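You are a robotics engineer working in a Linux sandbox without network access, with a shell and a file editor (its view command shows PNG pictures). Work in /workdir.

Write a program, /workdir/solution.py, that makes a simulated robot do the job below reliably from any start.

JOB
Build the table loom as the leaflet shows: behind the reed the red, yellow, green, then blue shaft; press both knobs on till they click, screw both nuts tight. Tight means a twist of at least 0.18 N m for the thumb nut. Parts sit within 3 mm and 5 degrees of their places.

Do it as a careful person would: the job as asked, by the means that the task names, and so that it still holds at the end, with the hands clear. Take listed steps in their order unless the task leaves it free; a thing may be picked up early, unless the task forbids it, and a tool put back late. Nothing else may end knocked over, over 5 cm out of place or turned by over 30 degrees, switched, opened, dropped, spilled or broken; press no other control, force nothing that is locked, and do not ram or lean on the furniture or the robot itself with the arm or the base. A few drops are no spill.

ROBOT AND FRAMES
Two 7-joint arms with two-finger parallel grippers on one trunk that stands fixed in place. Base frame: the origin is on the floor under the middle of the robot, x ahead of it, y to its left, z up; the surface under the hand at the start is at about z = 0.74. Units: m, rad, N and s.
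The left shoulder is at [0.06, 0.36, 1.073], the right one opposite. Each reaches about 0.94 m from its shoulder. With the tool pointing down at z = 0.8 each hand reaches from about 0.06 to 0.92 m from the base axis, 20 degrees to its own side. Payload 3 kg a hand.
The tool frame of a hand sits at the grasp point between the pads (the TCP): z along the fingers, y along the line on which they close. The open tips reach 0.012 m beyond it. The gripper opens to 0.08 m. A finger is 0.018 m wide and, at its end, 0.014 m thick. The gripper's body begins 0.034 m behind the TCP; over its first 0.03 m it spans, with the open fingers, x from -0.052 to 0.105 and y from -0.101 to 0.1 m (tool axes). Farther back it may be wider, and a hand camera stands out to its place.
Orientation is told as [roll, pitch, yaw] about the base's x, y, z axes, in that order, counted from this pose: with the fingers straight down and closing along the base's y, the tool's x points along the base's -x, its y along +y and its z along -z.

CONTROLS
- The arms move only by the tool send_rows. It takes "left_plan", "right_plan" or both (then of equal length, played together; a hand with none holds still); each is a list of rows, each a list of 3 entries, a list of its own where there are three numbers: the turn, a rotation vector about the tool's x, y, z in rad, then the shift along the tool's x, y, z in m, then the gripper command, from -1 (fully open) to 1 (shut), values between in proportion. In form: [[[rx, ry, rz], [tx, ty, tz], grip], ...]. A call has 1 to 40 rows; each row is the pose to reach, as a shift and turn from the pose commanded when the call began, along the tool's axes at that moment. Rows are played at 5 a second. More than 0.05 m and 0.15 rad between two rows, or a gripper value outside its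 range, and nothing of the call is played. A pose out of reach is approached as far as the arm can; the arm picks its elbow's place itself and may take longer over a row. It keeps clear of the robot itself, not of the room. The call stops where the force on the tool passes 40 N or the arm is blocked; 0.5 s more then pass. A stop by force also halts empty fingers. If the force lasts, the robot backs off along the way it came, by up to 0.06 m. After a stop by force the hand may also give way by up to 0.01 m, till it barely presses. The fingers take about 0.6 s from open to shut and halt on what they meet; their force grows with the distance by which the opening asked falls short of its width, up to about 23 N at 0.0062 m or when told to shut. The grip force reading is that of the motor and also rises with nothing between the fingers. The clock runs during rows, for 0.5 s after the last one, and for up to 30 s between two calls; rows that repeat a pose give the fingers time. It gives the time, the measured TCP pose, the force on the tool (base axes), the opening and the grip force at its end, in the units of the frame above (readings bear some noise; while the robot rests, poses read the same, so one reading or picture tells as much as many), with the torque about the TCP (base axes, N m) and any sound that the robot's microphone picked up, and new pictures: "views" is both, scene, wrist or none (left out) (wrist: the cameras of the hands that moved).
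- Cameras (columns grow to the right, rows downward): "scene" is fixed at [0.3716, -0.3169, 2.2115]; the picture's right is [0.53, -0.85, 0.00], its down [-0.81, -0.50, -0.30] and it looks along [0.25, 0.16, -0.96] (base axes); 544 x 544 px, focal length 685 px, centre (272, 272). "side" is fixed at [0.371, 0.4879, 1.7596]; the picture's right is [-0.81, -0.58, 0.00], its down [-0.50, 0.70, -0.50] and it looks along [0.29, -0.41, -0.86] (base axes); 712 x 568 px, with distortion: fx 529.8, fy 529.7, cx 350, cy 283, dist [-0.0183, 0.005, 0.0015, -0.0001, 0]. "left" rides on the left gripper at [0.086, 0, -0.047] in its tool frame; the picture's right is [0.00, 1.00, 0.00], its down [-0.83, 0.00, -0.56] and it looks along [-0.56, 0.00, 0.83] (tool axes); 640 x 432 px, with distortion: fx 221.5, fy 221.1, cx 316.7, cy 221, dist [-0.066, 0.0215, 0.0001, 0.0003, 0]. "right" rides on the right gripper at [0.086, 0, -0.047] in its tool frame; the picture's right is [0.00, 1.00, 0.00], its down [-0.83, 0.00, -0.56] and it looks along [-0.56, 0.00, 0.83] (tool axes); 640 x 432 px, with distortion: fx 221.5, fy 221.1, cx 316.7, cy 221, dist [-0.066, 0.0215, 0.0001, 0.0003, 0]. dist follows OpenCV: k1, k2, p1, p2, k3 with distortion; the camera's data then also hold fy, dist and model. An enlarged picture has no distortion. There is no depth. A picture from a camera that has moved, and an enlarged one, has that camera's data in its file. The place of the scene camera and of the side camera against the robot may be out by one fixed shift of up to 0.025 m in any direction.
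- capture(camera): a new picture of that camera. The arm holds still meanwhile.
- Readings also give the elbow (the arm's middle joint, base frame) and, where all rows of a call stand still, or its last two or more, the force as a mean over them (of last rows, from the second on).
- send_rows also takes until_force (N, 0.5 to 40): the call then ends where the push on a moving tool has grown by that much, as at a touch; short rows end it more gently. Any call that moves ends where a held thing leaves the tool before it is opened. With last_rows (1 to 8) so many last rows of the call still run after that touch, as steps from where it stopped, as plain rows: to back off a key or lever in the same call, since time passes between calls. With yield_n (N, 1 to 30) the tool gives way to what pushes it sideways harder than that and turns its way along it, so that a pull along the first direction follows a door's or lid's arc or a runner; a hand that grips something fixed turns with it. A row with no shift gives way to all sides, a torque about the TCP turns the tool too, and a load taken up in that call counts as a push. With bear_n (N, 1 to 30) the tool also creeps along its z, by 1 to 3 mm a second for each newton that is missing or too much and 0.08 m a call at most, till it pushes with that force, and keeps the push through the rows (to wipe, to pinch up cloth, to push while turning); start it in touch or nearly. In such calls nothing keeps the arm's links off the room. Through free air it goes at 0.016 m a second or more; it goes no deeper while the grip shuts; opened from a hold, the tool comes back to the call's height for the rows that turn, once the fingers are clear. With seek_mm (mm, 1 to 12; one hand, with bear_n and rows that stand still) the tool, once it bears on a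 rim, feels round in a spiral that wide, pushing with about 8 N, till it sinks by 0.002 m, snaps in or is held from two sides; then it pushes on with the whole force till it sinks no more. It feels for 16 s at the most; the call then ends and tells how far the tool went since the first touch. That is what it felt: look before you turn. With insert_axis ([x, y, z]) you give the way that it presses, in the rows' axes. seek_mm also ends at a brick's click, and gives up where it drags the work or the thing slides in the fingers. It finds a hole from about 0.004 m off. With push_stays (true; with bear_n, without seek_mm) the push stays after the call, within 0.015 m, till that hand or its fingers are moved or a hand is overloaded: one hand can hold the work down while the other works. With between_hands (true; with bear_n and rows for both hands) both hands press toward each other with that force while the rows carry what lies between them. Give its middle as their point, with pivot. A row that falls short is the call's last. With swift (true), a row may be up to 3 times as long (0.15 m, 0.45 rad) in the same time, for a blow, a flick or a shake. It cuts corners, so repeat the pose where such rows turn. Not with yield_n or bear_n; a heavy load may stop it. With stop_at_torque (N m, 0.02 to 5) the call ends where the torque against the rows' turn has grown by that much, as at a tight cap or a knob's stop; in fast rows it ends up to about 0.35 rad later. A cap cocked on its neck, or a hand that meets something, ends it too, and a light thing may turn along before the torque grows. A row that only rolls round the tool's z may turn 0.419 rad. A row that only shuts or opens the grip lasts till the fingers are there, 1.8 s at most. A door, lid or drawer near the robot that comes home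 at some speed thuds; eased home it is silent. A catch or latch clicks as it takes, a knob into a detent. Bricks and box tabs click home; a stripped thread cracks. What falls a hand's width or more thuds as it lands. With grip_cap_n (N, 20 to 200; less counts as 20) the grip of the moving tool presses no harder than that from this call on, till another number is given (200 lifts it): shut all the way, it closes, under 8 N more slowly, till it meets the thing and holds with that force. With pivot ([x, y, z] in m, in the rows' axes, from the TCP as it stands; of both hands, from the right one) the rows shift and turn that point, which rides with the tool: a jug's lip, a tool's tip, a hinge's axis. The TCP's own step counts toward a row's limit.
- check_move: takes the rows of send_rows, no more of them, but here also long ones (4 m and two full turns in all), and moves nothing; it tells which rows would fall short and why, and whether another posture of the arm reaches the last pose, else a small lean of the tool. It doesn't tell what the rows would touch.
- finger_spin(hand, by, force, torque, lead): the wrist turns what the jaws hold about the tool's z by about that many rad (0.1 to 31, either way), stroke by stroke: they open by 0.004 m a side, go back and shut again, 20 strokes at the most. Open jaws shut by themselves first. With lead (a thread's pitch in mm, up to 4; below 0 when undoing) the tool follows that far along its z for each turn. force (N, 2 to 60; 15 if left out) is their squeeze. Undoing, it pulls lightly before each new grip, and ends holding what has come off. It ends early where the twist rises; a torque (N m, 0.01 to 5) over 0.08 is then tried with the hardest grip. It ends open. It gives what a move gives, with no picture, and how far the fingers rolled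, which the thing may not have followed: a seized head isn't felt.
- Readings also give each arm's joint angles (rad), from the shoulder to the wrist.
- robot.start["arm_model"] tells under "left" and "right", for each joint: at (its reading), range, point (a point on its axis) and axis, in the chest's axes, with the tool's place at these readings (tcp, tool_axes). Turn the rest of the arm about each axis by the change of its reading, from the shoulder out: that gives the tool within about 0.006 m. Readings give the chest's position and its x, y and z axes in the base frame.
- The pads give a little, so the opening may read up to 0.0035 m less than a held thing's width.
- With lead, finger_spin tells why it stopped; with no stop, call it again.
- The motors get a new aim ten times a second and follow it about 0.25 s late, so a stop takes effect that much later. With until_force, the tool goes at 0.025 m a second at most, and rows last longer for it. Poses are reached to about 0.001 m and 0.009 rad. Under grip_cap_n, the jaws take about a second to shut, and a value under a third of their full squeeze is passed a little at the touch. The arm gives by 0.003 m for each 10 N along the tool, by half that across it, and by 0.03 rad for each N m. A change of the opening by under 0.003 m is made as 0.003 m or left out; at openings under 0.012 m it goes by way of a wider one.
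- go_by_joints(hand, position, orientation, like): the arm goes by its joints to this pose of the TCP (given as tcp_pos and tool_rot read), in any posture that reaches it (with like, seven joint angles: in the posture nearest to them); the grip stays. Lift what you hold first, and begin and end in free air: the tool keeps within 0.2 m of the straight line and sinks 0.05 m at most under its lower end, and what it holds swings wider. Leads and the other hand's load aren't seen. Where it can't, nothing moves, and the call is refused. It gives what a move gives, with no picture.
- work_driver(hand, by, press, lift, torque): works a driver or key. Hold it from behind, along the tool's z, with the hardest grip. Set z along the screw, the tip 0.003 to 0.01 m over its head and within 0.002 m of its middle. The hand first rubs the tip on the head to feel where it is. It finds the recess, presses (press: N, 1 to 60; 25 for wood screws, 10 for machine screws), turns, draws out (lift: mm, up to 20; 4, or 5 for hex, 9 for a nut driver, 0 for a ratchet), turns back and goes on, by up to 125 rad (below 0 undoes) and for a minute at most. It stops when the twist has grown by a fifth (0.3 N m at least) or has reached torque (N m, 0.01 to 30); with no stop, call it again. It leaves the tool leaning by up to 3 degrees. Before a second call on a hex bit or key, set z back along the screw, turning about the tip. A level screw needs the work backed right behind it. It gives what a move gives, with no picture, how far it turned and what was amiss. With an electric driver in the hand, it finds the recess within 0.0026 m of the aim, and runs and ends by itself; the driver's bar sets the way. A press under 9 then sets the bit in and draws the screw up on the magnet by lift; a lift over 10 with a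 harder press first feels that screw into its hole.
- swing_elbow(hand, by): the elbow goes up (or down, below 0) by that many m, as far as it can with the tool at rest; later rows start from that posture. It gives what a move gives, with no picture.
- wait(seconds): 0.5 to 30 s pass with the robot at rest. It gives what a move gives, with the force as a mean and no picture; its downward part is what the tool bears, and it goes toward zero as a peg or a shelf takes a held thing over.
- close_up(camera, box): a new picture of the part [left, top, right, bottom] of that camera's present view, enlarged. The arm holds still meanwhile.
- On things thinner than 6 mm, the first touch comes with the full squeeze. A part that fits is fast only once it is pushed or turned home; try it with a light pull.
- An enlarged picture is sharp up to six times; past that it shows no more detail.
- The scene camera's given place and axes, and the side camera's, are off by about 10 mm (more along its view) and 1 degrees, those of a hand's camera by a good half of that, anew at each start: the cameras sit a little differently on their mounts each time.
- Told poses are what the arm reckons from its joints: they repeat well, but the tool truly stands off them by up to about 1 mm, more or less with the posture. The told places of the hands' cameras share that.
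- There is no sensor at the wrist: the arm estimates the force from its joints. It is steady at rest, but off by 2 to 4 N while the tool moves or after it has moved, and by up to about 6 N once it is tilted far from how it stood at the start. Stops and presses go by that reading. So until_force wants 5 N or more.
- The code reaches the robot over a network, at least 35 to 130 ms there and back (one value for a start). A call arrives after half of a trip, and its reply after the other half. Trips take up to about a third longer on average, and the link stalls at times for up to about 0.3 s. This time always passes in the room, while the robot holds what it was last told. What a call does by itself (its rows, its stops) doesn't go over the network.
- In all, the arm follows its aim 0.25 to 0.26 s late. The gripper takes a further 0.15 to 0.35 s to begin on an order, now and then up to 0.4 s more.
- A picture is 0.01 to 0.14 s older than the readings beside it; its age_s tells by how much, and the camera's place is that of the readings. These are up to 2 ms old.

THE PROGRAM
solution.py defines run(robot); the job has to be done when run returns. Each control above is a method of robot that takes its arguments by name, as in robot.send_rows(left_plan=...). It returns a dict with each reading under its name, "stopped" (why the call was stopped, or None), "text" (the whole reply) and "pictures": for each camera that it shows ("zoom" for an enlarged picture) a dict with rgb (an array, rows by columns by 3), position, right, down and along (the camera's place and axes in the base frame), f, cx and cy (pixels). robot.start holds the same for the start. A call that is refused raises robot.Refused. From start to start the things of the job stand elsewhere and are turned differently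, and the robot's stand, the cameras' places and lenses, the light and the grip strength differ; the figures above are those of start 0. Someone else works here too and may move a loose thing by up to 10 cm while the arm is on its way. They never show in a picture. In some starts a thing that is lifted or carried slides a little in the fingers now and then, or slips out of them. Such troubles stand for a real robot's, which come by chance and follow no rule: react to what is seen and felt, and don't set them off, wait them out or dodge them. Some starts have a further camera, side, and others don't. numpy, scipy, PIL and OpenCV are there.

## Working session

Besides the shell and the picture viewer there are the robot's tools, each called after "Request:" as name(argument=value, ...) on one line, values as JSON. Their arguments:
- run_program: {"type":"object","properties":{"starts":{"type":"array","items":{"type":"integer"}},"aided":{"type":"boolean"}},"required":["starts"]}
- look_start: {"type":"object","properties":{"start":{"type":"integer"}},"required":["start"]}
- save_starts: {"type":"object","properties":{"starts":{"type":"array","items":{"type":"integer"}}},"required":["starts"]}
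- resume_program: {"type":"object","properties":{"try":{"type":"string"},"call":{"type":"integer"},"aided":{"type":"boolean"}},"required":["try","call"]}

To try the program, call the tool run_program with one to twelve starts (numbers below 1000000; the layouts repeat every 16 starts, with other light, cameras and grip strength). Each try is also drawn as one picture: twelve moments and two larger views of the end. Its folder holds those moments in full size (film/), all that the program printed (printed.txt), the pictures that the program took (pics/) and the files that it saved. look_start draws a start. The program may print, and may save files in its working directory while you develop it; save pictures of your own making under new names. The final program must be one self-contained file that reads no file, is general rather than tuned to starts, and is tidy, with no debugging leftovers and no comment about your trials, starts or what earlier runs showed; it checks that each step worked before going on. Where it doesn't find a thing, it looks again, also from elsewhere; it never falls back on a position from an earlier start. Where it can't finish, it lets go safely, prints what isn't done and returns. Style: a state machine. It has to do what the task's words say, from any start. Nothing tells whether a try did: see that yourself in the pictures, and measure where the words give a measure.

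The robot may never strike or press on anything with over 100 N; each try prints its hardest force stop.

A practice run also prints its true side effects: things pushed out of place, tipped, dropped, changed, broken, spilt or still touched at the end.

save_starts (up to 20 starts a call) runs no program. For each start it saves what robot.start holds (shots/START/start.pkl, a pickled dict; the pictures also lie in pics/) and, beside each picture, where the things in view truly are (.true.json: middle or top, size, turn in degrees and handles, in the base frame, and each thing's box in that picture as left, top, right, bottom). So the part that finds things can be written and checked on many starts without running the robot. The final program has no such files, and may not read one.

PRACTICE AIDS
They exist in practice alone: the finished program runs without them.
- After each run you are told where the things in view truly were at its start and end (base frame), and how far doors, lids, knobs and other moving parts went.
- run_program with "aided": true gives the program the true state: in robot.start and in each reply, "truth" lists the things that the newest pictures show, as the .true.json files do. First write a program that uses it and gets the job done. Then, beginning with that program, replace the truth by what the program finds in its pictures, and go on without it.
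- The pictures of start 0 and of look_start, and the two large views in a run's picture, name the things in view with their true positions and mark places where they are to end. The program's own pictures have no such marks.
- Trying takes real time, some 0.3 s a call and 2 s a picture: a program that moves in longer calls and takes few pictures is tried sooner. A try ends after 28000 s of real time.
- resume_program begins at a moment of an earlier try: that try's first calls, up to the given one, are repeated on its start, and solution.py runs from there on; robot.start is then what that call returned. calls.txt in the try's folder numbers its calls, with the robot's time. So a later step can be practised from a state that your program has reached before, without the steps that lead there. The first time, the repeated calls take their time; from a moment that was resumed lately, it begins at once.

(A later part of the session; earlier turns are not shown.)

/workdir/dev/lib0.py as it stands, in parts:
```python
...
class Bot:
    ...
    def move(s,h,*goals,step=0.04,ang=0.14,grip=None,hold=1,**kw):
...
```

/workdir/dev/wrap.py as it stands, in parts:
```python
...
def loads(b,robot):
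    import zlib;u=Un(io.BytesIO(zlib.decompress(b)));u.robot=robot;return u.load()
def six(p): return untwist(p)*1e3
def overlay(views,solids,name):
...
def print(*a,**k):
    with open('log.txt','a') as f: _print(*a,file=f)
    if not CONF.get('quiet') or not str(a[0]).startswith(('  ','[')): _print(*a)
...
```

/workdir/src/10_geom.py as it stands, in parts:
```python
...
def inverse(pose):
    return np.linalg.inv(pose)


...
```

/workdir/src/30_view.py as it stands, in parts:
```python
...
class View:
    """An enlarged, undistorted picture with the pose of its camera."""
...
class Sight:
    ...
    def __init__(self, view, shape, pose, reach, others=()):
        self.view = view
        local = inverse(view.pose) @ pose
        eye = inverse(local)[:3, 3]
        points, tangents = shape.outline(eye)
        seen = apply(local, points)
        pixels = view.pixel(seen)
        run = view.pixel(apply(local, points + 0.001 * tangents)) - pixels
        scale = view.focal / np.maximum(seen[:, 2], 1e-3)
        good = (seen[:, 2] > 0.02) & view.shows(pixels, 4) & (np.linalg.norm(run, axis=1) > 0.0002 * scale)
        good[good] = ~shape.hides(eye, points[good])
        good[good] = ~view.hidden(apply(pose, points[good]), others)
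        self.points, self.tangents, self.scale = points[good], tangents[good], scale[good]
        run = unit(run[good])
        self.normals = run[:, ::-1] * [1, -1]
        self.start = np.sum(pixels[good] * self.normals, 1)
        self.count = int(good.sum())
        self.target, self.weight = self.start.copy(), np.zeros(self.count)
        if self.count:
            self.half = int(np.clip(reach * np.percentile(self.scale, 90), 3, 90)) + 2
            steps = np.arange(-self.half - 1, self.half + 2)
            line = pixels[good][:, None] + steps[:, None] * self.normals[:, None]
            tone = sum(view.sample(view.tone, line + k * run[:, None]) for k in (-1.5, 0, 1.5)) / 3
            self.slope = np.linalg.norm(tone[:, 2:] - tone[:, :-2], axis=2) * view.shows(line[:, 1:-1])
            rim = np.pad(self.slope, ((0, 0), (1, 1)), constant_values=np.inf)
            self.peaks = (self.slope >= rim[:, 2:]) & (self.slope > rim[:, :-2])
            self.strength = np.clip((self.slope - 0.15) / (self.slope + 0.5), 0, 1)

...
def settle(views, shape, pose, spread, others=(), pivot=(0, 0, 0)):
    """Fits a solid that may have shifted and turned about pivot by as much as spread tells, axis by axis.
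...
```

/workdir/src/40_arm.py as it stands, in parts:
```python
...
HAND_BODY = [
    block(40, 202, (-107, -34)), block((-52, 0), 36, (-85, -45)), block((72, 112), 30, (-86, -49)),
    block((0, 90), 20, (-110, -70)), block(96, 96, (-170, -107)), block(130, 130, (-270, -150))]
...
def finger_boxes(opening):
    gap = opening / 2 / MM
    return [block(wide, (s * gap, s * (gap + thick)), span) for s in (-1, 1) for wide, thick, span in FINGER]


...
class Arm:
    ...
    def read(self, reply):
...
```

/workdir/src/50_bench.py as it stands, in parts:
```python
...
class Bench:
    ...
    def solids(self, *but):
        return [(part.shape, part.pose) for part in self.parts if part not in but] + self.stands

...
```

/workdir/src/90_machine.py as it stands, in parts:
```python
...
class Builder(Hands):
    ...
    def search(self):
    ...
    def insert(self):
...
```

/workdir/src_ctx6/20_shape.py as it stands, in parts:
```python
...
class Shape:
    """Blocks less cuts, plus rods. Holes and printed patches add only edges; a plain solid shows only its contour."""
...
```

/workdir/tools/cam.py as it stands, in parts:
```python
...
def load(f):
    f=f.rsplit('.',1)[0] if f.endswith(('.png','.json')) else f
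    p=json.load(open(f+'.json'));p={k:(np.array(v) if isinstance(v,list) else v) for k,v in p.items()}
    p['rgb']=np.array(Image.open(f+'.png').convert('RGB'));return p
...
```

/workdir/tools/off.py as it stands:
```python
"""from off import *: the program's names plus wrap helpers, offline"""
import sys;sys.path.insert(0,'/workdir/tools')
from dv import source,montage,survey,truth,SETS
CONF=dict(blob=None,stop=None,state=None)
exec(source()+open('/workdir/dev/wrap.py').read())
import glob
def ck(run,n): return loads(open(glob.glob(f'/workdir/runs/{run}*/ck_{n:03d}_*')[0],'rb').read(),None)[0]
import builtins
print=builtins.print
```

View /workdir/runs/043_start1006/ov_769_aim.jpg

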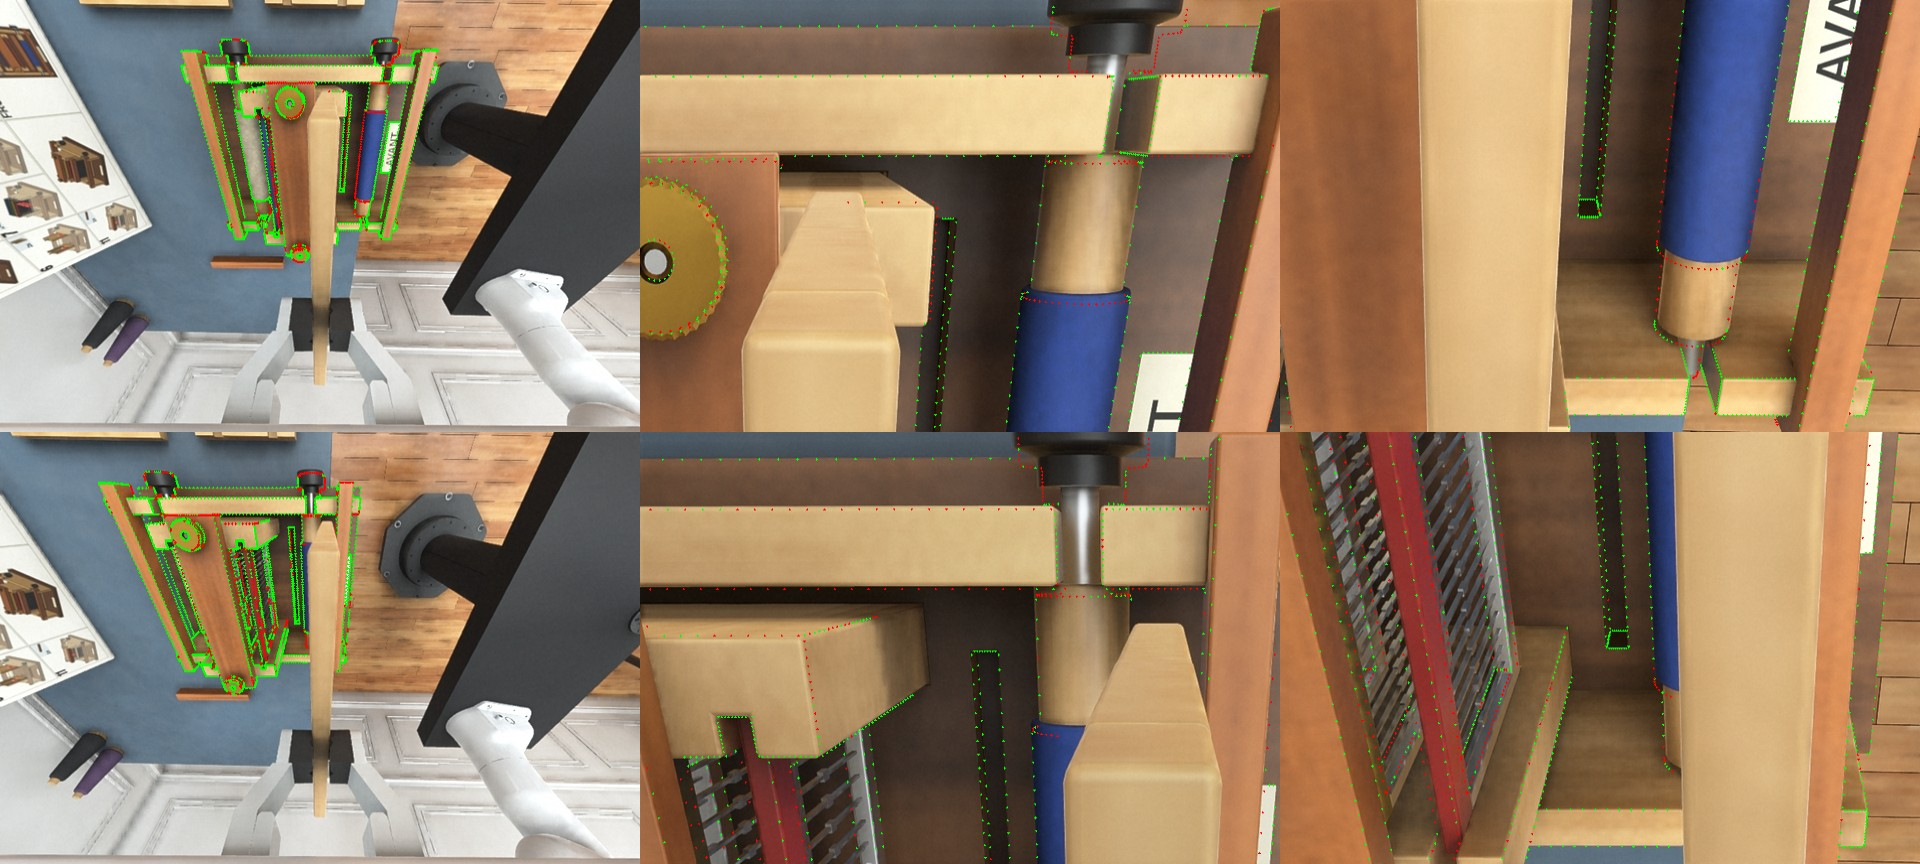

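```bash
cd /workdir && python3 - <<'EOF'
import json,glob
for f in sorted(glob.glob('runs/043_start1006/pics/*.json'))[-75:-20]:
    j=json.load(open(f));print(f[-13:-5],[round(x,4) for x in j['position']],round(j['f']), j.get('t'))
print(j)
EOF
cat tools/cam.py
```

```text
670_zoom [0.5773, 0.068, 1.0394] 213 None
671_zoom [0.5773, 0.068, 1.0395] 352 None
672_zoom [0.5773, 0.068, 1.0395] 717 None
674_zoom [0.6977, 0.0693, 1.0412] 213 None
675_zoom [0.6977, 0.0693, 1.0413] 355 None
676_zoom [0.6978, 0.0693, 1.0413] 716 None
678_zoom [0.6368, 0.0504, 1.0273] 213 None
682_zoom [0.638, 0.0498, 0.9998] 213 None
684_zoom [0.6373, 0.0503, 0.977] 213 None
687_zoom [0.6376, 0.0501, 1.0466] 275 None
688_zoom [0.6376, 0.0501, 1.0467] 665 None
689_zoom [0.6376, 0.0501, 1.0467] 1074 None
692_zoom [0.5663, 0.222, 0.8745] 878 None
699_zoom [0.6406, -0.0619, 1.0391] 934 None
701_zoom [0.6405, -0.0619, 1.0389] 213 None
702_zoom [0.6405, -0.0619, 1.0389] 488 None
704_zoom [0.6379, -0.0613, 1.0257] 950 None
707_zoom [0.638, -0.0613, 0.9994] 947 None
737_zoom [0.7422, 0.5126, 0.8482] 877 None
744_zoom [0.686, 0.4758, 0.7914] 1064 None
749_zoom [0.706, 0.5193, 0.8725] 722 None
757_zoom [0.6346, 0.1189, 1.0409] 935 None
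759_zoom [0.6344, 0.1205, 1.04] 213 None
760_zoom [0.6343, 0.1205, 1.0401] 489 None
762_zoom [0.6356, 0.1195, 1.0271] 946 None
765_zoom [0.6353, 0.1209, 0.9988] 945 None
787_zoom [0.8829, -0.4235, 0.9897] 312 None
788_zoom [0.883, -0.4234, 0.9899] 674 None
789_zoom [0.8831, -0.4235, 0.9898] 665 None
796_zoom [0.5679, -0.1435, 1.151] 213 None
798_zoom [0.613, -0.1632, 1.1493] 213 None
799_zoom [0.6129, -0.163, 1.1494] 1038 None
800_zoom [0.613, -0.163, 1.1493] 1091 None
802_zoom [0.5233, -0.1643, 1.1502] 213 None
803_zoom [0.5233, -0.1643, 1.1502] 1038 None
804_zoom [0.5232, -0.1643, 1.1502] 1092 None
806_zoom [0.5691, -0.144, 0.9733] 213 None
813_zoom [0.5694, -0.1433, 0.9522] 213 None
816_zoom [0.567, -0.1447, 1.1524] 213 None
818_zoom [0.6124, -0.1623, 1.1522] 213 None
819_zoom [0.6124, -0.1623, 1.1523] 1036 None
820_zoom [0.6123, -0.1623, 1.1523] 1091 None
822_zoom [0.5218, -0.1637, 1.1509] 213 None
823_zoom [0.5218, -0.1637, 1.1509] 1036 None
824_zoom [0.5218, -0.1637, 1.1509] 1091 None
826_zoom [0.5683, -0.1447, 0.9724] 213 None
830_zoom [0.5712, -0.1438, 0.9518] 213 None
838_zoom [0.5693, -0.1439, 0.9521] 213 None
843_zoom [0.5695, -0.1455, 0.9522] 213 None
849_zoom [0.5682, -0.1442, 0.9521] 213 None
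852_zoom [0.5672, -0.1446, 1.1526] 213 None
854_zoom [0.6127, -0.1634, 1.1528] 213 None
855_zoom [0.6127, -0.1633, 1.1527] 1037 None
856_zoom [0.6127, -0.1632, 1.1525] 1092 None
858_zoom [0.5216, -0.1635, 1.1518] 213 None
{'position': [0.5216, -0.1635, 1.1518], 'right': [-0.9999, -0.0151, -0.0106], 'down': [-0.0183, 0.8202, 0.5718], 'along': [0.0001, 0.5719, -0.8203], 'f': 212.6, 'cx': 317.4, 'cy': 222.9, 'age_s': 0.034}
import json,numpy as np,cv2
from PIL import Image
np.set_printoptions(precision=4,suppress=True,linewidth=160)
def load(f):
    f=f.rsplit('.',1)[0] if f.endswith(('.png','.json')) else f
    p=json.load(open(f+'.json'));p={k:(np.array(v) if isinstance(v,list) else v) for k,v in p.items()}
    p['rgb']=np.array(Image.open(f+'.png').convert('RGB'));return p
def back(p,u,v,z):
    K=np.array([[p['f'],0,p['cx']],[0,p.get('fy',p['f']),p['cy']],[0,0,1.]])
    x=cv2.undistortPoints(np.array([[[u,v]]],float),K,np.array(p.get('dist',np.zeros(5)),float))[0,0]
    d=x[0]*p['right']+x[1]*p['down']+p['along'];return p['position']+d*(z-p['position'][2])/d[2]
```

```bash
cd /workdir && python3 - <<'EOF'
from PIL import Image
import numpy as np
ims=[Image.open(f'runs/043_start1006/pics/{n}_zoom.png').convert('RGB') for n in (806,813,830,838,843,849)]
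row1=np.hstack([np.array(i) for i in ims[:3]])
crops=np.hstack([np.array(i.crop((277,60,357,180)).resize((320,480),Image.BICUBIC)) for i in ims])
Image.fromarray(np.vstack([row1,crops])).save('tmp/a.png')
EOF
```

```text
(no output)
```

View /workdir/tmp/a.png

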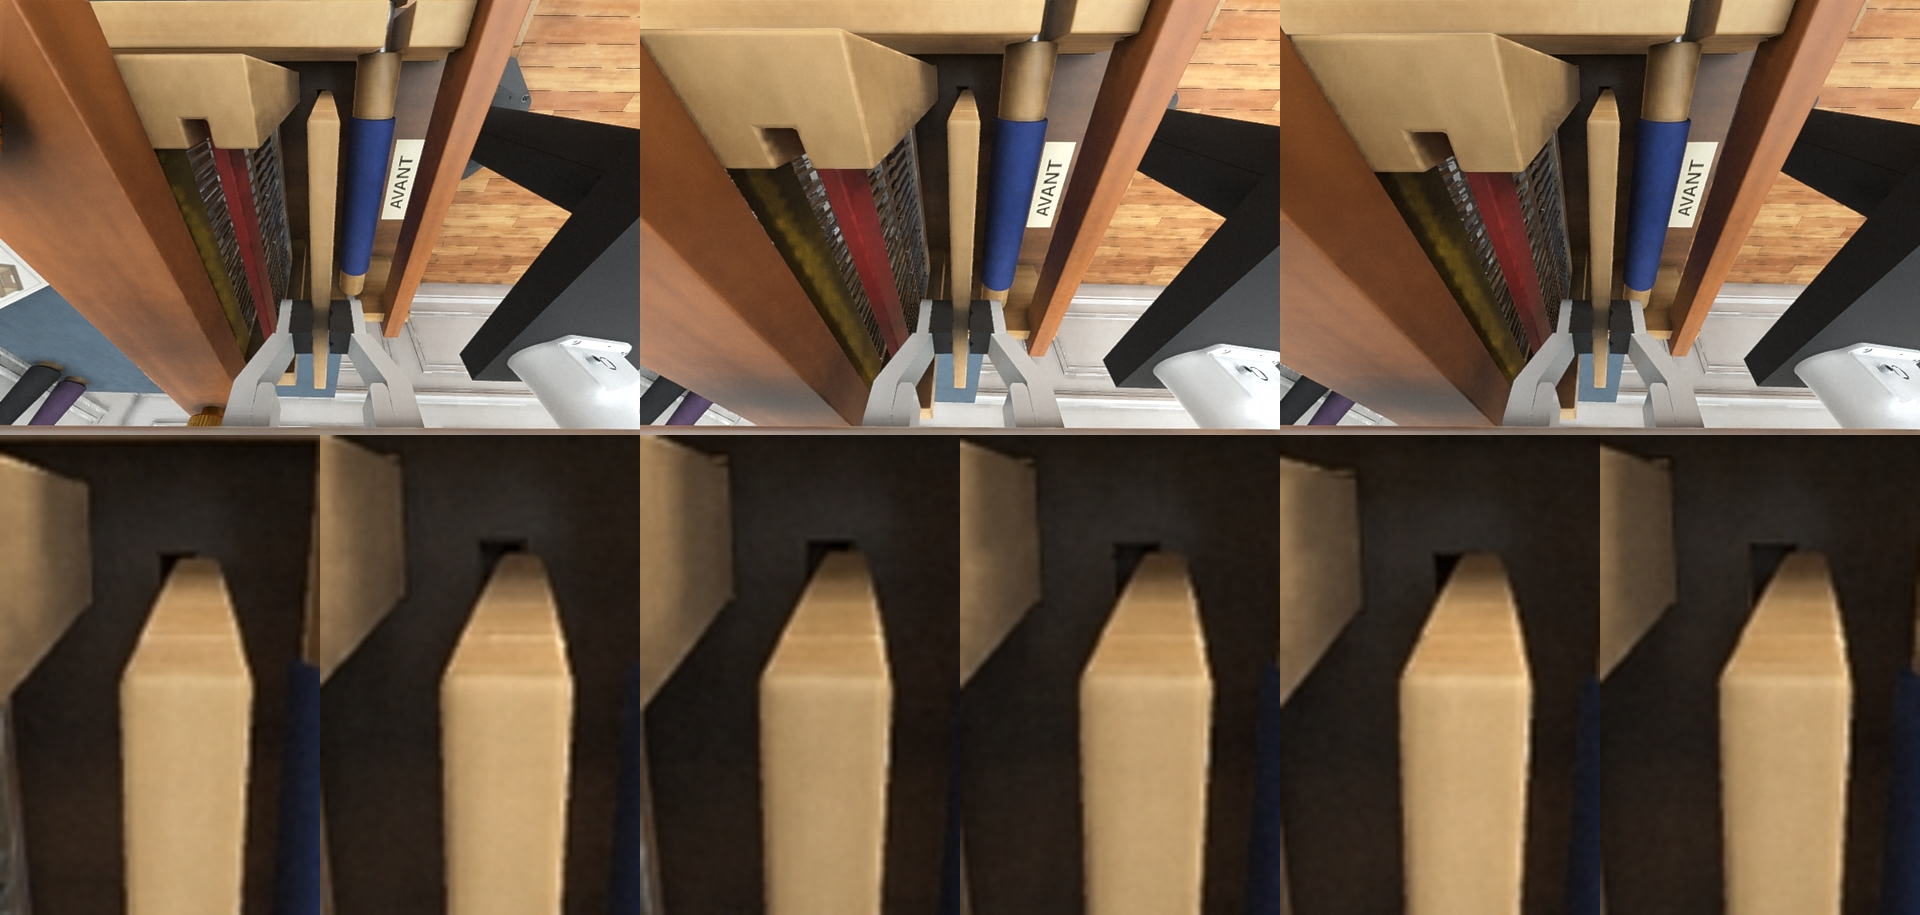

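```bash
cd /workdir && cat > dev/f1.py <<'EOF'
import sys;sys.path.insert(0,'/workdir/tools')
from off import *
from cam import load
import json
def views_near(run,arm,part,lo,hi):
    for f in sorted(glob.glob(f'/workdir/runs/{run}*/pics/*.json')):
        n=int(f.split('/')[-1].split('_')[0])
        if lo<=n<=hi:
            v=View(load(f),arm.mount);tool=v.told@inverse(arm.lens);v.own=[(Shape(finger_boxes(arm.width)+HAND_BODY[:1]),tool)]
            yield n,v,tool
for run,n,lo,hi in (('043_start1006',179,790,875),('043_start1007',178,0,0)):
    b=ck(run,n);arm=b.move.arm;part=arm.load
    print(run,part.name,six(inverse(b.move.grip)@inverse(arm.held)))
    if not hi:
        fs=sorted(glob.glob(f'/workdir/runs/{run}*/pics/*.json'))
        for f in fs[-75:-20]:
            j=json.load(open(f));print(f[-13:-5],[round(x,4) for x in j['position']],round(j['f']))
        continue
    for k,v,tool in views_near(run,arm,part,lo,hi):
        pose=tool@arm.held
        f,m=settle([v],part.shape,pose,np.array([.001,.0003,.001,.05,.01,.003]),b.bench.solids(part),inverse(arm.held)[:3,3])
        print(k,round(v.focal),round(m,2),six(inverse(pose)@f))
EOF
OMP_NUM_THREADS=1 python3 dev/f1.py
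```

```text
043_start1006 reed [ 0.8 -0.1 -3.2  0.1 -4.4 -2.1]
796 213 0.92 [ -0.1  -6.3   0.1 -44.5   1.1  -0.1]
798 213 0.94 [ -0.2  -6.3   0.1 -44.2   1.7  -0.5]
799 1038 0.77 [ -0.   -6.4   0.1 -45.2   0.9  -0.1]
800 1091 0.63 [  0.1  -6.5   0.1 -45.7  -0.4  -0.2]
802 213 0.97 [ -0.2  -6.5   0.2 -46.1   1.8   0.4]
803 1038 0.84 [  0.   -6.5   0.1 -45.6   0.4  -0.1]
804 1092 0.63 [  0.   -6.5   0.1 -45.7  -0.3  -0.1]
806 213 0.9 [ -0.5  -5.9   0.5 -42.2   3.1   0.9]
813 213 0.91 [ -0.3  -1.5  -0.1 -10.4   3.1   0.7]
816 213 0.94 [ -0.5  -6.3  -0.  -44.6   3.6  -0.3]
818 213 0.94 [ -0.5  -6.3  -0.1 -44.1   3.7  -0.8]
819 1036 0.77 [-0.9 -1.2  0.1 -7.8  7.1  0.3]
820 1091 0.76 [ -0.   -6.5   0.1 -46.    0.   -0.1]
822 213 0.92 [ -0.3  -6.5  -0.1 -46.1   2.9   0.3]
823 1036 0.68 [-0.1 -1.1  0.  -7.8  2.1  0.3]
824 1091 0.76 [ -0.   -6.5   0.1 -45.9   0.   -0.1]
826 213 0.85 [-0.2 -0.8 -0.1 -4.9  2.1  0.8]
830 213 0.96 [ -0.4  -1.9  -0.2 -12.5   3.6   1.2]
838 213 0.98 [ -0.4  -1.7  -0.1 -11.3   3.4   1.2]
843 213 0.94 [ -0.4  -1.7  -0.1 -11.2   3.7   1.3]
849 213 0.94 [-0.2 -0.5 -0.2 -2.7  2.5  1.2]
852 213 0.92 [ -0.5  -6.5  -0.1 -46.1   3.7   0.2]
854 213 0.96 [ -0.4  -6.4  -0.2 -45.4   2.9  -0.2]
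855 1037 0.77 [-1.2 -0.7  0.1 -4.9  8.3  0.2]
856 1092 0.63 [ -0.   -6.7   0.2 -47.1   0.1   0.1]
858 213 0.91 [ -0.6  -6.7  -0.  -47.5   4.4   0.6]
859 1036 0.68 [-0.2 -0.7  0.  -4.7  1.8  0.2]
860 1091 0.76 [ -0.   -6.7   0.2 -47.1   0.1   0.2]
862 213 0.83 [ -0.6  -1.9  -0.1 -13.    3.8   1.3]
867 213 0.82 [ -0.4  -1.8  -0.1 -12.2   3.1   1.2]
043_start1007 reed [-0.3 -0.1  0.4  0.  -4.2 -2.7]
726_zoom [0.6224, -0.0625, 1.0399] 213
727_zoom [0.6224, -0.0625, 1.0399] 510
729_zoom [0.6216, -0.0628, 1.0249] 985
732_zoom [0.6228, -0.0624, 0.9985] 987
751_zoom [0.6959, 0.5931, 0.873] 749
759_zoom [0.621, 0.1185, 1.041] 973
761_zoom [0.6227, 0.1183, 1.0395] 213
762_zoom [0.6228, 0.1183, 1.0395] 504
764_zoom [0.6198, 0.1206, 1.0262] 988
767_zoom [0.62, 0.1208, 0.9987] 986
788_zoom [0.882, -0.4237, 0.9921] 328
789_zoom [0.882, -0.4237, 0.9921] 702
790_zoom [0.882, -0.4237, 0.992] 691
797_zoom [0.5486, -0.1437, 1.148] 213
799_zoom [0.5935, -0.1628, 1.148] 213
800_zoom [0.5935, -0.1627, 1.148] 1038
801_zoom [0.5935, -0.1627, 1.1479] 1092
803_zoom [0.5034, -0.1622, 1.1481] 215
804_zoom [0.5035, -0.1625, 1.1481] 1035
805_zoom [0.5036, -0.1624, 1.1481] 1091
807_zoom [0.5494, -0.1441, 0.971] 213
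814_zoom [0.5493, -0.143, 0.9501] 213
817_zoom [0.5478, -0.1442, 1.151] 213
819_zoom [0.5922, -0.1643, 1.1502] 213
820_zoom [0.5923, -0.1643, 1.1501] 1038
821_zoom [0.5922, -0.1643, 1.1501] 1091
823_zoom [0.5025, -0.1633, 1.1499] 214
824_zoom [0.5025, -0.1633, 1.1499] 1036
825_zoom [0.5026, -0.1634, 1.1499] 1091
827_zoom [0.55, -0.1445, 0.971] 213
833_zoom [0.5516, -0.1434, 0.9498] 213
842_zoom [0.5497, -0.1435, 0.9494] 213
847_zoom [0.5516, -0.1452, 0.9492] 213
852_zoom [0.5506, -0.1443, 0.949] 213
855_zoom [0.548, -0.1439, 1.1495] 213
857_zoom [0.5937, -0.1627, 1.1508] 213
858_zoom [0.5937, -0.1627, 1.1508] 1040
859_zoom [0.5936, -0.1627, 1.1508] 1092
861_zoom [0.5022, -0.1633, 1.1501] 216
862_zoom [0.5023, -0.1633, 1.1501] 1038
863_zoom [0.5023, -0.1633, 1.1501] 1091
865_zoom [0.5481, -0.1437, 0.9684] 213
873_zoom [0.5504, -0.1442, 0.9427] 213
876_zoom [0.5506, -0.1446, 1.0125] 351
877_zoom [0.5506, -0.1446, 1.0125] 744
878_zoom [0.5507, -0.1446, 1.0125] 721
881_zoom [0.7172, 0.2615, 0.8932] 316
882_zoom [0.7173, 0.2616, 0.8933] 1076
883_zoom [0.7173, 0.2616, 0.8934] 790
891_zoom [0.5468, 0.0268, 1.0395] 214
893_zoom [0.5016, 0.0571, 1.0378] 213
894_zoom [0.5016, 0.0571, 1.0378] 577
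895_zoom [0.5016, 0.057, 1.0378] 860
897_zoom [0.5924, 0.0579, 1.039] 213
898_zoom [0.5924, 0.0578, 1.039] 572
```

```bash
cd /workdir && cat > dev/f2.py <<'EOF'
import sys;sys.path.insert(0,'/workdir/tools')
from off import *
from cam import load
import json,re
for run in sys.argv[1:]:
    d=glob.glob(f'/workdir/runs/{run}*')[0]
    pics=[(f,json.load(open(f))) for f in sorted(glob.glob(d+'/pics/*.json'),key=lambda f:int(f.split('/')[-1].split('_')[0]))]
    cks=sorted(glob.glob(d+'/ck_*'))
    # picture index by counting close_up calls
    calls=[l.split() for l in open(d+'/calls.txt') if l[0].isdigit()]
    cu=[int(c[0]) for c in calls if c[3]=='close_up']
    pics=[p for p in pics if 'zoom' in p[0]]
    print(len(cu),len(pics))
    off=len(cu)-len(pics)
    for a,bb in zip(cks,cks[1:]):
        if '_aim_' not in a or '_insert_' not in bb: continue
        c0,c1=[int(re.search(r'call(\d+)',x).group(1)) for x in (a,bb)]
        b=loads(open(bb,'rb').read(),None)[0];arm=b.move.arm;part=arm.load
        sel=[pics[k-off][0] for k,c in enumerate(cu) if c0<c<=c1 and k-off>=0]
        if not sel: continue
        vs=[]
        for f in sel[:-1]:
            v=View(load(f),arm.mount);v.pose=arm.lens@arm.mount;v.own=[(Shape(finger_boxes(arm.width)+HAND_BODY[:1]),np.eye(4))];vs.append(v)
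        t=time.time()
        f,m=settle(vs,part.shape,arm.held,np.array([.001,.0003,.001,.06,.01,.003]),(),inverse(arm.held)[:3,3])
        f0,m0=settle(vs,part.shape,arm.held,np.array([.001,.0003,.001,.002,.01,.003]),(),inverse(arm.held)[:3,3])
        print(c0,part.name,len(vs),round(m0,2),round(m,2),six(inverse(arm.held)@f),round(time.time()-t,2))
EOF
OMP_NUM_THREADS=1 python3 dev/f2.py 043_start1006 043_start1007
```

```text
332 332
92 side 7 1.0 1.0 [ 0.7  0.6 -0.1  6.7 -3.4 -0.6] 0.06
110 side 7 0.97 0.97 [ 0.8  0.6 -0.1  5.9 -1.4 -1.1] 0.08
145 side 7 0.97 0.89 [-0.4  0.2 -0.4  3.9  3.5  0.2] 0.07
163 side 7 0.96 0.97 [-0.   0.2 -0.2  3.1 -0.8 -0.4] 0.09
202 cloth roller 7 0.83 0.83 [ -0.2  -0.1  -0.2 -11.1   0.9  -0.2] 0.08
233 warp roller 7 0.89 0.89 [-0.1  0.2 -0.2 -0.3  0.7  0.8] 0.08
357 beam 7 0.99 0.99 [ 0.1  0.1  0.2 18.9 -4.5  1.7] 0.05
389 beam 7 0.97 0.96 [ 0.5 -0.1 -0.6 16.1 -7.8  0.5] 0.06
422 post 7 0.92 0.92 [ 0.6 -0.1 -0.2 -0.6 -3.2 -0.7] 0.11
455 post 7 0.92 0.92 [ 0.2 -0.  -0.2  0.1 -0.9 -2.5] 0.09
487 red shaft 7 1.0 1.0 [ 0.   0.2 -0.   5.2  0.7  0.7] 0.06
521 yellow shaft 7 1.0 1.0 [ 0.1 -0.  -0.1  2.6  0.1  0.2] 0.06
554 green shaft 7 0.98 0.98 [-0.2 -0.2 -0.  -1.3  0.7 -0.7] 0.07
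587 blue shaft 7 0.99 0.99 [ 0.2  0.4 -0.2  4.5  0.7  1.2] 0.06
621 castle top 7 0.95 0.95 [ 0.2 -0.5  0.5  4.1 -3.7 -0.4] 0.07
651 nut 3 0.92 0.92 [ 0.1 -0.5  0.3 -4.1 -1.6 -0. ] 0.04
703 nut 3 0.87 0.87 [ 0.4 -0.3  0.1  0.7 -1.   0. ] 0.04
739 reed 7 0.94 0.93 [  0.1  -6.5   0.  -45.7   0.4   0.1] 0.07
759 reed 7 0.92 0.92 [-0.5 -0.  -0.2  0.1  3.4 -1.4] 0.06
795 reed 7 0.94 0.91 [ -0.3  -6.6  -0.1 -47.2   2.4   0.3] 0.06
356 356
111 side 7 0.98 0.98 [ 0.2 -0.4  0.1 -2.2 -0.7  0.8] 0.08
146 side 7 0.96 0.96 [ 0.   0.2  0.2  0.3  1.9 -1.4] 0.1
163 side 7 0.97 0.95 [ 0.1  0.1 -0.  -0.9  2.1 -1.2] 0.08
197 cloth roller 7 0.92 0.92 [ 0.3  0.   0.1  0.3 -0.4 -0.2] 0.07
228 warp roller 7 0.9 0.9 [ 0.1  0.1  0.  13.9 -0.3 -0.2] 0.07
343 beam 7 0.97 0.97 [ 0.1  0.3 -0.3 33.2 -2.9 -0.5] 0.04
374 beam 7 1.0 1.0 [ 0.2  0.1 -0.1 15.8 -1.2 -1.8] 0.05
411 post 7 0.88 0.88 [-0.2 -0.2 -0.2 -1.5  0.3 -0.1] 0.09
442 post 7 0.43 0.43 [ 0.7  0.3 -0.6  0.4  2.   0.5] 0.09
474 red shaft 7 0.98 0.99 [-1.5 -1.  -0.3 -7.1  6.2 -1.4] 0.06
492 red shaft 7 0.96 0.95 [-2.1 -0.7 -0.2 -5.9 14.   0.7] 0.06
532 yellow shaft 7 1.0 1.0 [-0.1  0.3  0.   2.3 -0.4  1.2] 0.08
563 green shaft 7 0.91 0.9 [-0.4  0.5 -0.7  2.5 -0.  -0.2] 0.08
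595 blue shaft 7 0.98 0.98 [ 0.3 -0.7 -0.4 -5.7 -1.1  0. ] 0.06
630 castle top 7 0.96 0.96 [ 0.4 -0.5  0.1  1.  -0.4  2.2] 0.07
663 nut 3 0.87 0.87 [ 0.9  0.2  0.1  4.5 -0.5 -0. ] 0.04
674 nut 3 0.89 0.89 [ 0.4 -0.5 -0.1 -4.2  9.1 -0. ] 0.04
706 nut 3 0.88 0.89 [ 0.4 -0.2 -0.1 -6.2  1.2  0. ] 0.04
742 reed 7 0.96 0.55 [-0.   8.   0.4 57.5  0.1  0.9] 0.06
762 reed 7 0.97 0.99 [-0.5  3.  -0.2 21.5  2.2  1.3] 0.05
799 reed 7 0.95 0.98 [-0.8  2.9  0.1 21.1  4.4  0.5] 0.06
834 reed cap 7 0.97 0.97 [ 0.6 -0.1  0.1  1.4 -3.1 -0.6] 0.05
854 reed cap 7 0.96 0.97 [ 0.6 -0.3  0.  -5.3  0.6 -0.9] 0.06
```

```bash
cd /workdir && ls dev; sed -i 's/(np.linalg.norm(run, axis=1) > 0.0002 \* scale)/(np.linalg.norm(run, axis=1) > 0.00004 * scale)/' src/30_view.py && OMP_NUM_THREADS=1 python3 dev/f2.py 043_start1006 043_start1007 039 040
```

```text
c1.py
c2.py
c3.py
c4.py
c5.py
c6.py
c7.py
c8.py
e1.py
e2.py
e3.py
e4.py
f1.py
f2.py
lib0.py
m1.py
m2.py
m3.py
m4.py
p1.py
p2.py
s1.py
t.py
wrap.py
x1.py
x2.py
x3.py
x4.py
x5.py
x_drop.py
x_heddle.py
x_slip.py
x_w.py
332 332
92 side 7 1.0 1.0 [ 0.7  0.6 -0.1  6.7 -3.4 -0.6] 0.06
110 side 7 0.97 0.97 [ 0.8  0.6 -0.1  5.9 -1.4 -1.1] 0.05
145 side 7 0.91 0.93 [-0.6  0.2 -0.4  3.7  5.4  0.2] 0.07
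163 side 7 0.96 0.97 [-0.   0.2 -0.2  3.1 -0.8 -0.4] 0.07
202 cloth roller 7 0.83 0.83 [ -0.2  -0.1  -0.2 -11.1   0.9  -0.2] 0.07
233 warp roller 7 0.89 0.89 [-0.1  0.2 -0.2 -0.3  0.7  0.8] 0.07
357 beam 7 0.99 0.99 [ 0.3  0.5  0.1 36.6 -3.4  1.3] 0.05
389 beam 7 0.97 0.96 [ 0.5 -0.1 -0.6 16.1 -7.8  0.5] 0.05
422 post 7 0.93 0.93 [ 0.6  0.5 -0.2  3.1 -4.2 -0.2] 0.12
455 post 7 0.9 0.9 [ 0.2  0.  -0.2  0.1 -1.  -2.1] 0.09
487 red shaft 7 0.99 1.0 [ 0.1  0.3 -0.1  5.3  0.5  0.7] 0.06
521 yellow shaft 7 1.0 1.0 [ 0.1  0.  -0.1  2.9  0.   0.2] 0.06
554 green shaft 7 0.99 0.99 [-0.2 -0.3 -0.  -1.4  0.6 -0.8] 0.07
587 blue shaft 7 0.99 0.99 [ 0.2  0.4 -0.2  4.4  0.5  1.2] 0.07
621 castle top 7 0.95 0.95 [ 0.2 -0.5  0.5  4.1 -3.7 -0.4] 0.07
651 nut 3 0.92 0.92 [ 0.1 -0.5  0.3 -4.1 -1.6 -0. ] 0.04
703 nut 3 0.87 0.87 [ 0.4 -0.3  0.1  0.7 -1.   0. ] 0.04
739 reed 7 0.81 0.97 [ 1.   4.8 -0.5 37.7 -4.8 -0.1] 0.08
759 reed 7 0.8 0.96 [ 0.4  5.4 -0.5 40.5 -1.5 -1. ] 0.07
795 reed 7 0.82 0.97 [ 0.3  5.5 -0.4 42.3 -1.1  0.1] 0.08
356 356
111 side 7 0.93 0.94 [ 0.3 -0.4  0.1 -2.4 -0.9  0.7] 0.08
146 side 7 0.96 0.95 [-0.1  0.3  0.2  1.4  1.9 -0.6] 0.11
163 side 7 0.94 0.92 [ 0.1  0.1 -0.1 -1.2  2.8 -1.7] 0.09
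197 cloth roller 7 0.92 0.92 [ 0.3  0.   0.1  0.5 -0.3 -0.2] 0.07
228 warp roller 7 0.9 0.9 [ 0.1  0.1 -0.  13.9 -0.2 -0.2] 0.07
343 beam 7 0.97 0.97 [ 0.3  0.2 -0.4 29.8 -2.5 -1. ] 0.05
374 beam 7 1.0 1.0 [ 0.4  0.1 -0.1 17.2 -0.6 -2.8] 0.05
411 post 7 0.88 0.88 [-0.2 -0.2 -0.2 -1.5  0.3 -0.1] 0.09
442 post 7 0.61 0.61 [ 0.7  0.2 -0.7  3.6  5.1 -5.5] 0.1
474 red shaft 7 0.98 0.99 [-1.5 -1.  -0.3 -7.2  6.2 -1.4] 0.07
492 red shaft 7 1.0 0.95 [-2.8 -0.7 -0.3 -5.  19.2  0.4] 0.07
532 yellow shaft 7 0.99 0.99 [-0.1  0.3  0.1  1.7 -0.5  1.6] 0.09
563 green shaft 7 0.87 0.85 [-0.4  0.5 -0.7  2.7  0.  -0.3] 0.09
595 blue shaft 7 0.96 0.96 [ 0.3 -0.7 -0.5 -5.6 -1.1  0. ] 0.07
630 castle top 7 0.94 0.94 [ 0.4 -0.5  0.   1.1 -0.   2.1] 0.08
663 nut 3 0.87 0.87 [ 0.9  0.2  0.1  4.5 -0.5 -0. ] 0.04
674 nut 3 0.89 0.89 [ 0.4 -0.5 -0.1 -4.2  9.1 -0. ] 0.05
706 nut 3 0.88 0.89 [ 0.4 -0.2 -0.1 -6.2  1.2  0. ] 0.04
742 reed 7 0.83 0.96 [-0.2  3.4  0.4 23.2  1.6  1.4] 0.09
762 reed 7 0.84 0.98 [-0.4  2.7 -0.2 19.3  2.9  1.3] 0.08
799 reed 7 0.91 0.98 [-0.4  2.3 -0.1 17.3  3.1  0.6] 0.08
834 reed cap 7 0.97 0.97 [ 0.6 -0.1  0.1  1.4 -3.1 -0.6] 0.05
854 reed cap 7 0.96 0.97 [ 0.6 -0.3  0.  -5.2  0.6 -0.9] 0.05
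389 389
88 side 5 0.98 0.99 [ 0.3  0.   0.2 -5.9 -5.  -1.8] 0.04
103 side 5 0.95 0.95 [ 0.2  0.1  0.7 -5.2 -0.9 -2.8] 0.04
136 side 5 0.93 0.94 [ 0.6 -0.1  0.  -2.5 -5.9 -1.4] 0.05
168 cloth roller 5 0.86 0.86 [ 0.1 -0.1  0.1 -7.8 -0.6  0.7] 0.05
199 warp roller 5 0.88 0.88 [ 0.1  0.1 -0.1  2.9 -0.2  0.3] 0.05
288 beam 5 0.98 0.98 [  0.1  -0.3  -0.8 -17.9   0.7   0.8] 0.04
305 beam 5 0.97 0.97 [  0.1  -0.4  -0.5 -28.3   0.7  -0.6] 0.04
348 beam 5 0.99 0.99 [  0.3  -0.6  -0.4 -44.5  -2.6  -0.6] 0.04
364 beam 5 0.98 0.98 [  0.1  -0.7  -0.  -54.8   0.2   0.4] 0.04
398 beam 5 0.97 0.96 [  0.1  -0.4   0.  -37.7  -0.1  -0.3] 0.04
435 beam 5 0.99 0.97 [  0.1  -0.4  -0.  -37.4   1.5  -0.7] 0.04
477 post 5 0.88 0.88 [0.2 0.2 0.  0.4 0.9 1.2] 0.06
509 post 5 0.88 0.88 [-0.1 -0.   0.   0.5  0.3 -0.3] 0.06
541 red shaft 5 0.99 0.99 [ 0.4  0.9 -0.1  7.8  0.4  0.6] 0.05
571 yellow shaft 5 1.0 1.0 [ 0.3  0.1 -0.1 -0.5 -0.4 -0.1] 0.05
602 green shaft 5 0.98 0.99 [ 0.2 -0.3  0.2 -4.1  1.4 -0.6] 0.05
633 blue shaft 5 0.98 0.98 [0.4 0.1 0.1 1.1 0.3 0.1] 0.05
665 castle top 5 0.85 0.85 [-0.2  0.3 -0.   1.5 -1.2 -1.5] 0.04
694 nut 1 0.85 0.84 [ 0.   0.3 -0.   7.8 -0.1  0. ] 0.01
723 nut 1 0.86 0.86 [ 0.   0.3 -0.   6.7 -0.6  0. ] 0.01
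757 reed 5 0.83 0.83 [-0.4  0.7 -0.5  4.6  1.1 -0.4] 0.04
775 reed 5 0.93 0.94 [ 0.5  2.9 -0.1 19.4 -3.1  0.2] 0.04
820 reed 5 0.96 0.97 [  0.9  -2.4  -0.9 -16.6  -6.4   0.2] 0.04
859 reed cap 5 0.75 0.72 [ 0.4  1.   0.  21.4 -1.2 -1.3] 0.04
879 reed cap 5 0.67 0.67 [-0.2  0.3 -0.1 -8.1 -0.4 -0.3] 0.04
925 reed cap 5 0.98 0.98 [ 0.2  0.3 -0.1 -3.8 -0.1  0.1] 0.03
260 260
98 side 5 0.77 0.79 [-0.2  0.4  0.5  4.2 -0.1 -0.6] 0.05
115 side 5 0.97 0.97 [ 0.4 -0.1 -0.  -0.3 -2.8 -0.8] 0.06
148 side 5 0.96 0.91 [ 0.5  0.3 -0.2 -0.6 -1.8 -0.6] 0.05
178 cloth roller 5 0.83 0.83 [ 0.8  0.7  0.2 57.8  2.3 -0.2] 0.05
207 warp roller 5 0.84 0.84 [-0.   0.7  0.3 56.8 -1.  -0.3] 0.05
317 beam 5 0.96 0.96 [ 0.   0.   0.2 -1.7  0.7  0.7] 0.04
333 beam 5 0.99 0.99 [-0.   0.   0.   5.6  0.2  0.5] 0.03
374 beam 5 1.0 1.0 [-0.   0.   0.2  9.5  1.   0.9] 0.03
404 beam 5 0.63 0.65 [ 0.   0.2 -0.1 16.9 -1.5  0.5] 0.03
437 post 5 0.88 0.85 [ 0.4  8.3 -0.1 53.4 -3.3  0.2] 0.07
467 post 5 0.87 0.87 [ 0.4 -0.2  0.   0.6  0.5 -1.4] 0.05
496 red shaft 5 0.95 0.94 [-0.  -0.1 -0.1  2.   0.8  2.8] 0.06
```

```bash
cd /workdir && grep -A42 "red shaft r" runs/043_start1007/log.txt | cut -c1-150; grep -A24 "right side l" runs/043_start1006/log.txt | cut -c1-150;  grep -A24 "left side l" runs/043_start1006/log.txt | cut -c1-150
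```

```text
[105] sight c465 t714 red shaft r
   sight 0.87 [ 1.4 -1.6  0.5 -3.  -0.5 -0.3]
[106] take c469 t720 
   take 6.00 False [-0.6  0.4  0.1 -9.4  0.2 -1.8] [-2.4 -2.1 -1.8]
[107] carry c472 t726 
   carry 5.70
[108] aim c474 t732 
   held 0.89 [0.  0.4 0.1 0.9 0.7 0.5]
   base 0.79 [ 0.3 -0.1  0.3 -4.   4.5 -1.2]
   host 0.79 [-0.  -0.  -0.4 -1.7  0.3 -0.5]
   host 0.76 [-0.1 -0.4 -0.2  1.1  0.  -5.1]
   aim
   goal [-0.3  0.  -0.3 -0.  -0.  -0.5]
   held 0.94 [ 0.   0.5  0.1  1.3  0.4 -0.6]
[109] insert c486 t740 
   over [ -0.2  -0.3 117.5   1.7  -2.6   0.7]
   held 0.98 [-0.2 -0.3  0.1 -0.2  1.3  0.6]
   sink [ -0.3  -0.3 107.5   1.5  -1.3   1.3] [107.4 107.6] [-1.  -0.4 -1.4]
   held 0.96 [  3.    0.1   3.4   0.6 -29.8   0.2]
   sink [  3.   -0.    3.    2.2 -31.2   1.5] [0.4 5.6] [-0.7 -1.9 -2.9]
[110] aim c492 t754 
   held 0.90 [-0.2  0.3 -0.1  0.9  0.3  1.9]
   base 0.83 [-0.  -0.2 -0.3 -0.5 -0.3  0.3]
   host 0.89 [-0.2 -0.4 -0.8 -1.2  0.   2.5]
   host 0.86 [ 0.1 -0.2 -0.3  0.8  0.   3.9]
   aim
   goal [-0.2 -0.1 -0.5  0.  -0.  -0.4]
   held 0.92 [-0.1  0.2 -0.   0.1  1.  -1.2]
[111] insert c504 t761 
   over [  0.4  -0.1 117.1   0.6   0.8   2. ]
   held 0.96 [-9.6 -0.2  0.2 -0.4 80.5  0.2]
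   sink [ -9.2  -0.2 109.    0.3  87.4   0.3] [116.2 101.8] [ 1.  -1.   1.8]
[112] insert c508 t765 
   over [  1.3   0.2 117.3   0.2   3.4   1.8]
   held 0.97 [-0.2  0.1 -0.1  0.4 -0.1  0.9]
   sink [  1.1  -0.  107.4   0.6   3.3   2.7] [107.7 107.1] [-1.  -0.9 -0.6]
   held 0.60 [ 0.  -0.3  0.   0.  -0.3 -0.3]
   sink [ 0.7 -0.5  2.   0.6 -4.   3.3] [1.7 2.4] [-2.2 -5.6  5.9]
[113] release c517 t776 
[114] check c520 t781 
   examine red shaft 0.90 [0.1 0.1 0.3 5.2 8.1 0. ]
[115] choose c523 t781 
[116] sight c523 t781 yellow shaft r
[13] sight c79 t188 right side l
   sight 0.73 [-0.1 -0.2  0.4  0.4 -1.  -1.6]
[14] take c85 t200 
   take 16.00 False [ 0.6  0.2 -0.3 -0.8  2.3 -3.5] [-0.9 -0.1  2.1]
[15] carry c88 t206 
   carry 16.00
[16] aim c92 t216 
   held 0.99 [-0.6 -0.1  0.4  0.1 -4.   1. ]
   base 0.90 [-0.1 -1.6  0.8  1.1 -0.8  4.6]
   aim
   goal [-0.  0.  0. -0.  0.  0.]
   held 1.00 [ 0.3 -0.1 -0.1  0.  -0.8  1.2]
[17] insert c104 t222 
   over [-0.3  0.3 18.3 -0.3 -3.  -3.7]
   held 0.99 [-0.4  0.1  0.1 -0.   1.5 -0.4]
   sink [-0.3  0.9 12.4 -4.3  9.4 -0.4] [13.8 11. ] [-5.5 -0.3  4.6]
[18] aim c110 t228 
   held 0.99 [-0.  -0.6  0.   0.3  0.7  1.6]
   base 0.89 [ 0.5 -0.1 -0.2  1.1 -0.7  1.3]
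   aim
   goal [-0. -0.  0.  0. -0. -0.]
   held 0.99 [-0.1  0.4 -0.1 -0.2  0.7 -0.9]
[19] insert c122 t234 
   over [ 0.2 -0.3 19.1  1.  -1.3 -4. ]
   held 0.98 [ 0.1  0.1 -0.1 -0.1 -0.2 -0.2]
[23] sight c134 t248 left side l
   sight 0.76 [-0.9  1.2  0.7 -0.2 -0.5 -0.2]
[24] take c140 t258 
   take 16.00 False [ 0.1  0.3 -0.2 -2.1 -0.7 -0.6] [-0.9 -1.1  2.3]
[25] carry c143 t265 
   carry 16.00
[26] aim c145 t270 
   held 0.90 [ 0.1 -0.3 -0.1  0.2 -0.3  2.1]
   base 0.91 [-0.3  0.7 -0.2 -1.4  5.3  0.8]
   aim
   goal [ 0.  0.  0. -0. -0.  0.]
   held 0.86 [-0.6  0.2 -0.2  0.4  3.2 -1.1]
[27] insert c157 t277 
   over [ 0.3 -0.3 19.4  0.4  5.9 -5.6]
   held 0.85 [  1.5   0.1  -0.9   0.1 -18.8   0.6]
   sink [  0.3  -0.6   9.5   1.4 -17.9  -6.9] [ 6.8 12.2] [-5.3 -0.7  2. ]
[28] aim c163 t283 
   held 0.81 [-0.1 -0.3  0.1  0.1 -1.   0.5]
   base 0.89 [ 0.1  0.8  0.1 -0.1  1.4 -3.5]
   aim
   goal [ 0.  0.  0. -0. -0. -0.]
   held 0.92 [  1.6   0.1   0.7   0.1 -15.2  -0.4]
[29] insert c175 t289 
   over [ 0.8  0.3 19.2  2.4  0.7  0.4]
   held 0.95 [-0.1  0.  -0.1  0.1 -0.   0.3]
```

```bash
cd /workdir && cat > dev/f3.py <<'EOF'
import sys;sys.path.insert(0,'/workdir/tools')
from off import *
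from cam import load
b=ck('043_start1006',179);arm=b.move.arm;part=arm.load
vs=[]
for n in (796,798,799,802,803):
    v=View(load(f'/workdir/runs/043_start1006/pics/{n}_zoom.png'),arm.mount);v.pose=arm.lens@arm.mount;v.own=[(Shape(finger_boxes(arm.width)+HAND_BODY[:1]),np.eye(4))];vs.append(v)
f,m=settle(vs,part.shape,arm.held,np.array([.001,.0003,.001,.06,.01,.003]),(),inverse(arm.held)[:3,3])
import os;os.chdir('/workdir/tmp')
overlay([vs[2],vs[4],vs[0]],[(part.shape,f)],'a')
EOF
OMP_NUM_THREADS=1 python3 dev/f3.py
```

```text
(no output)
```

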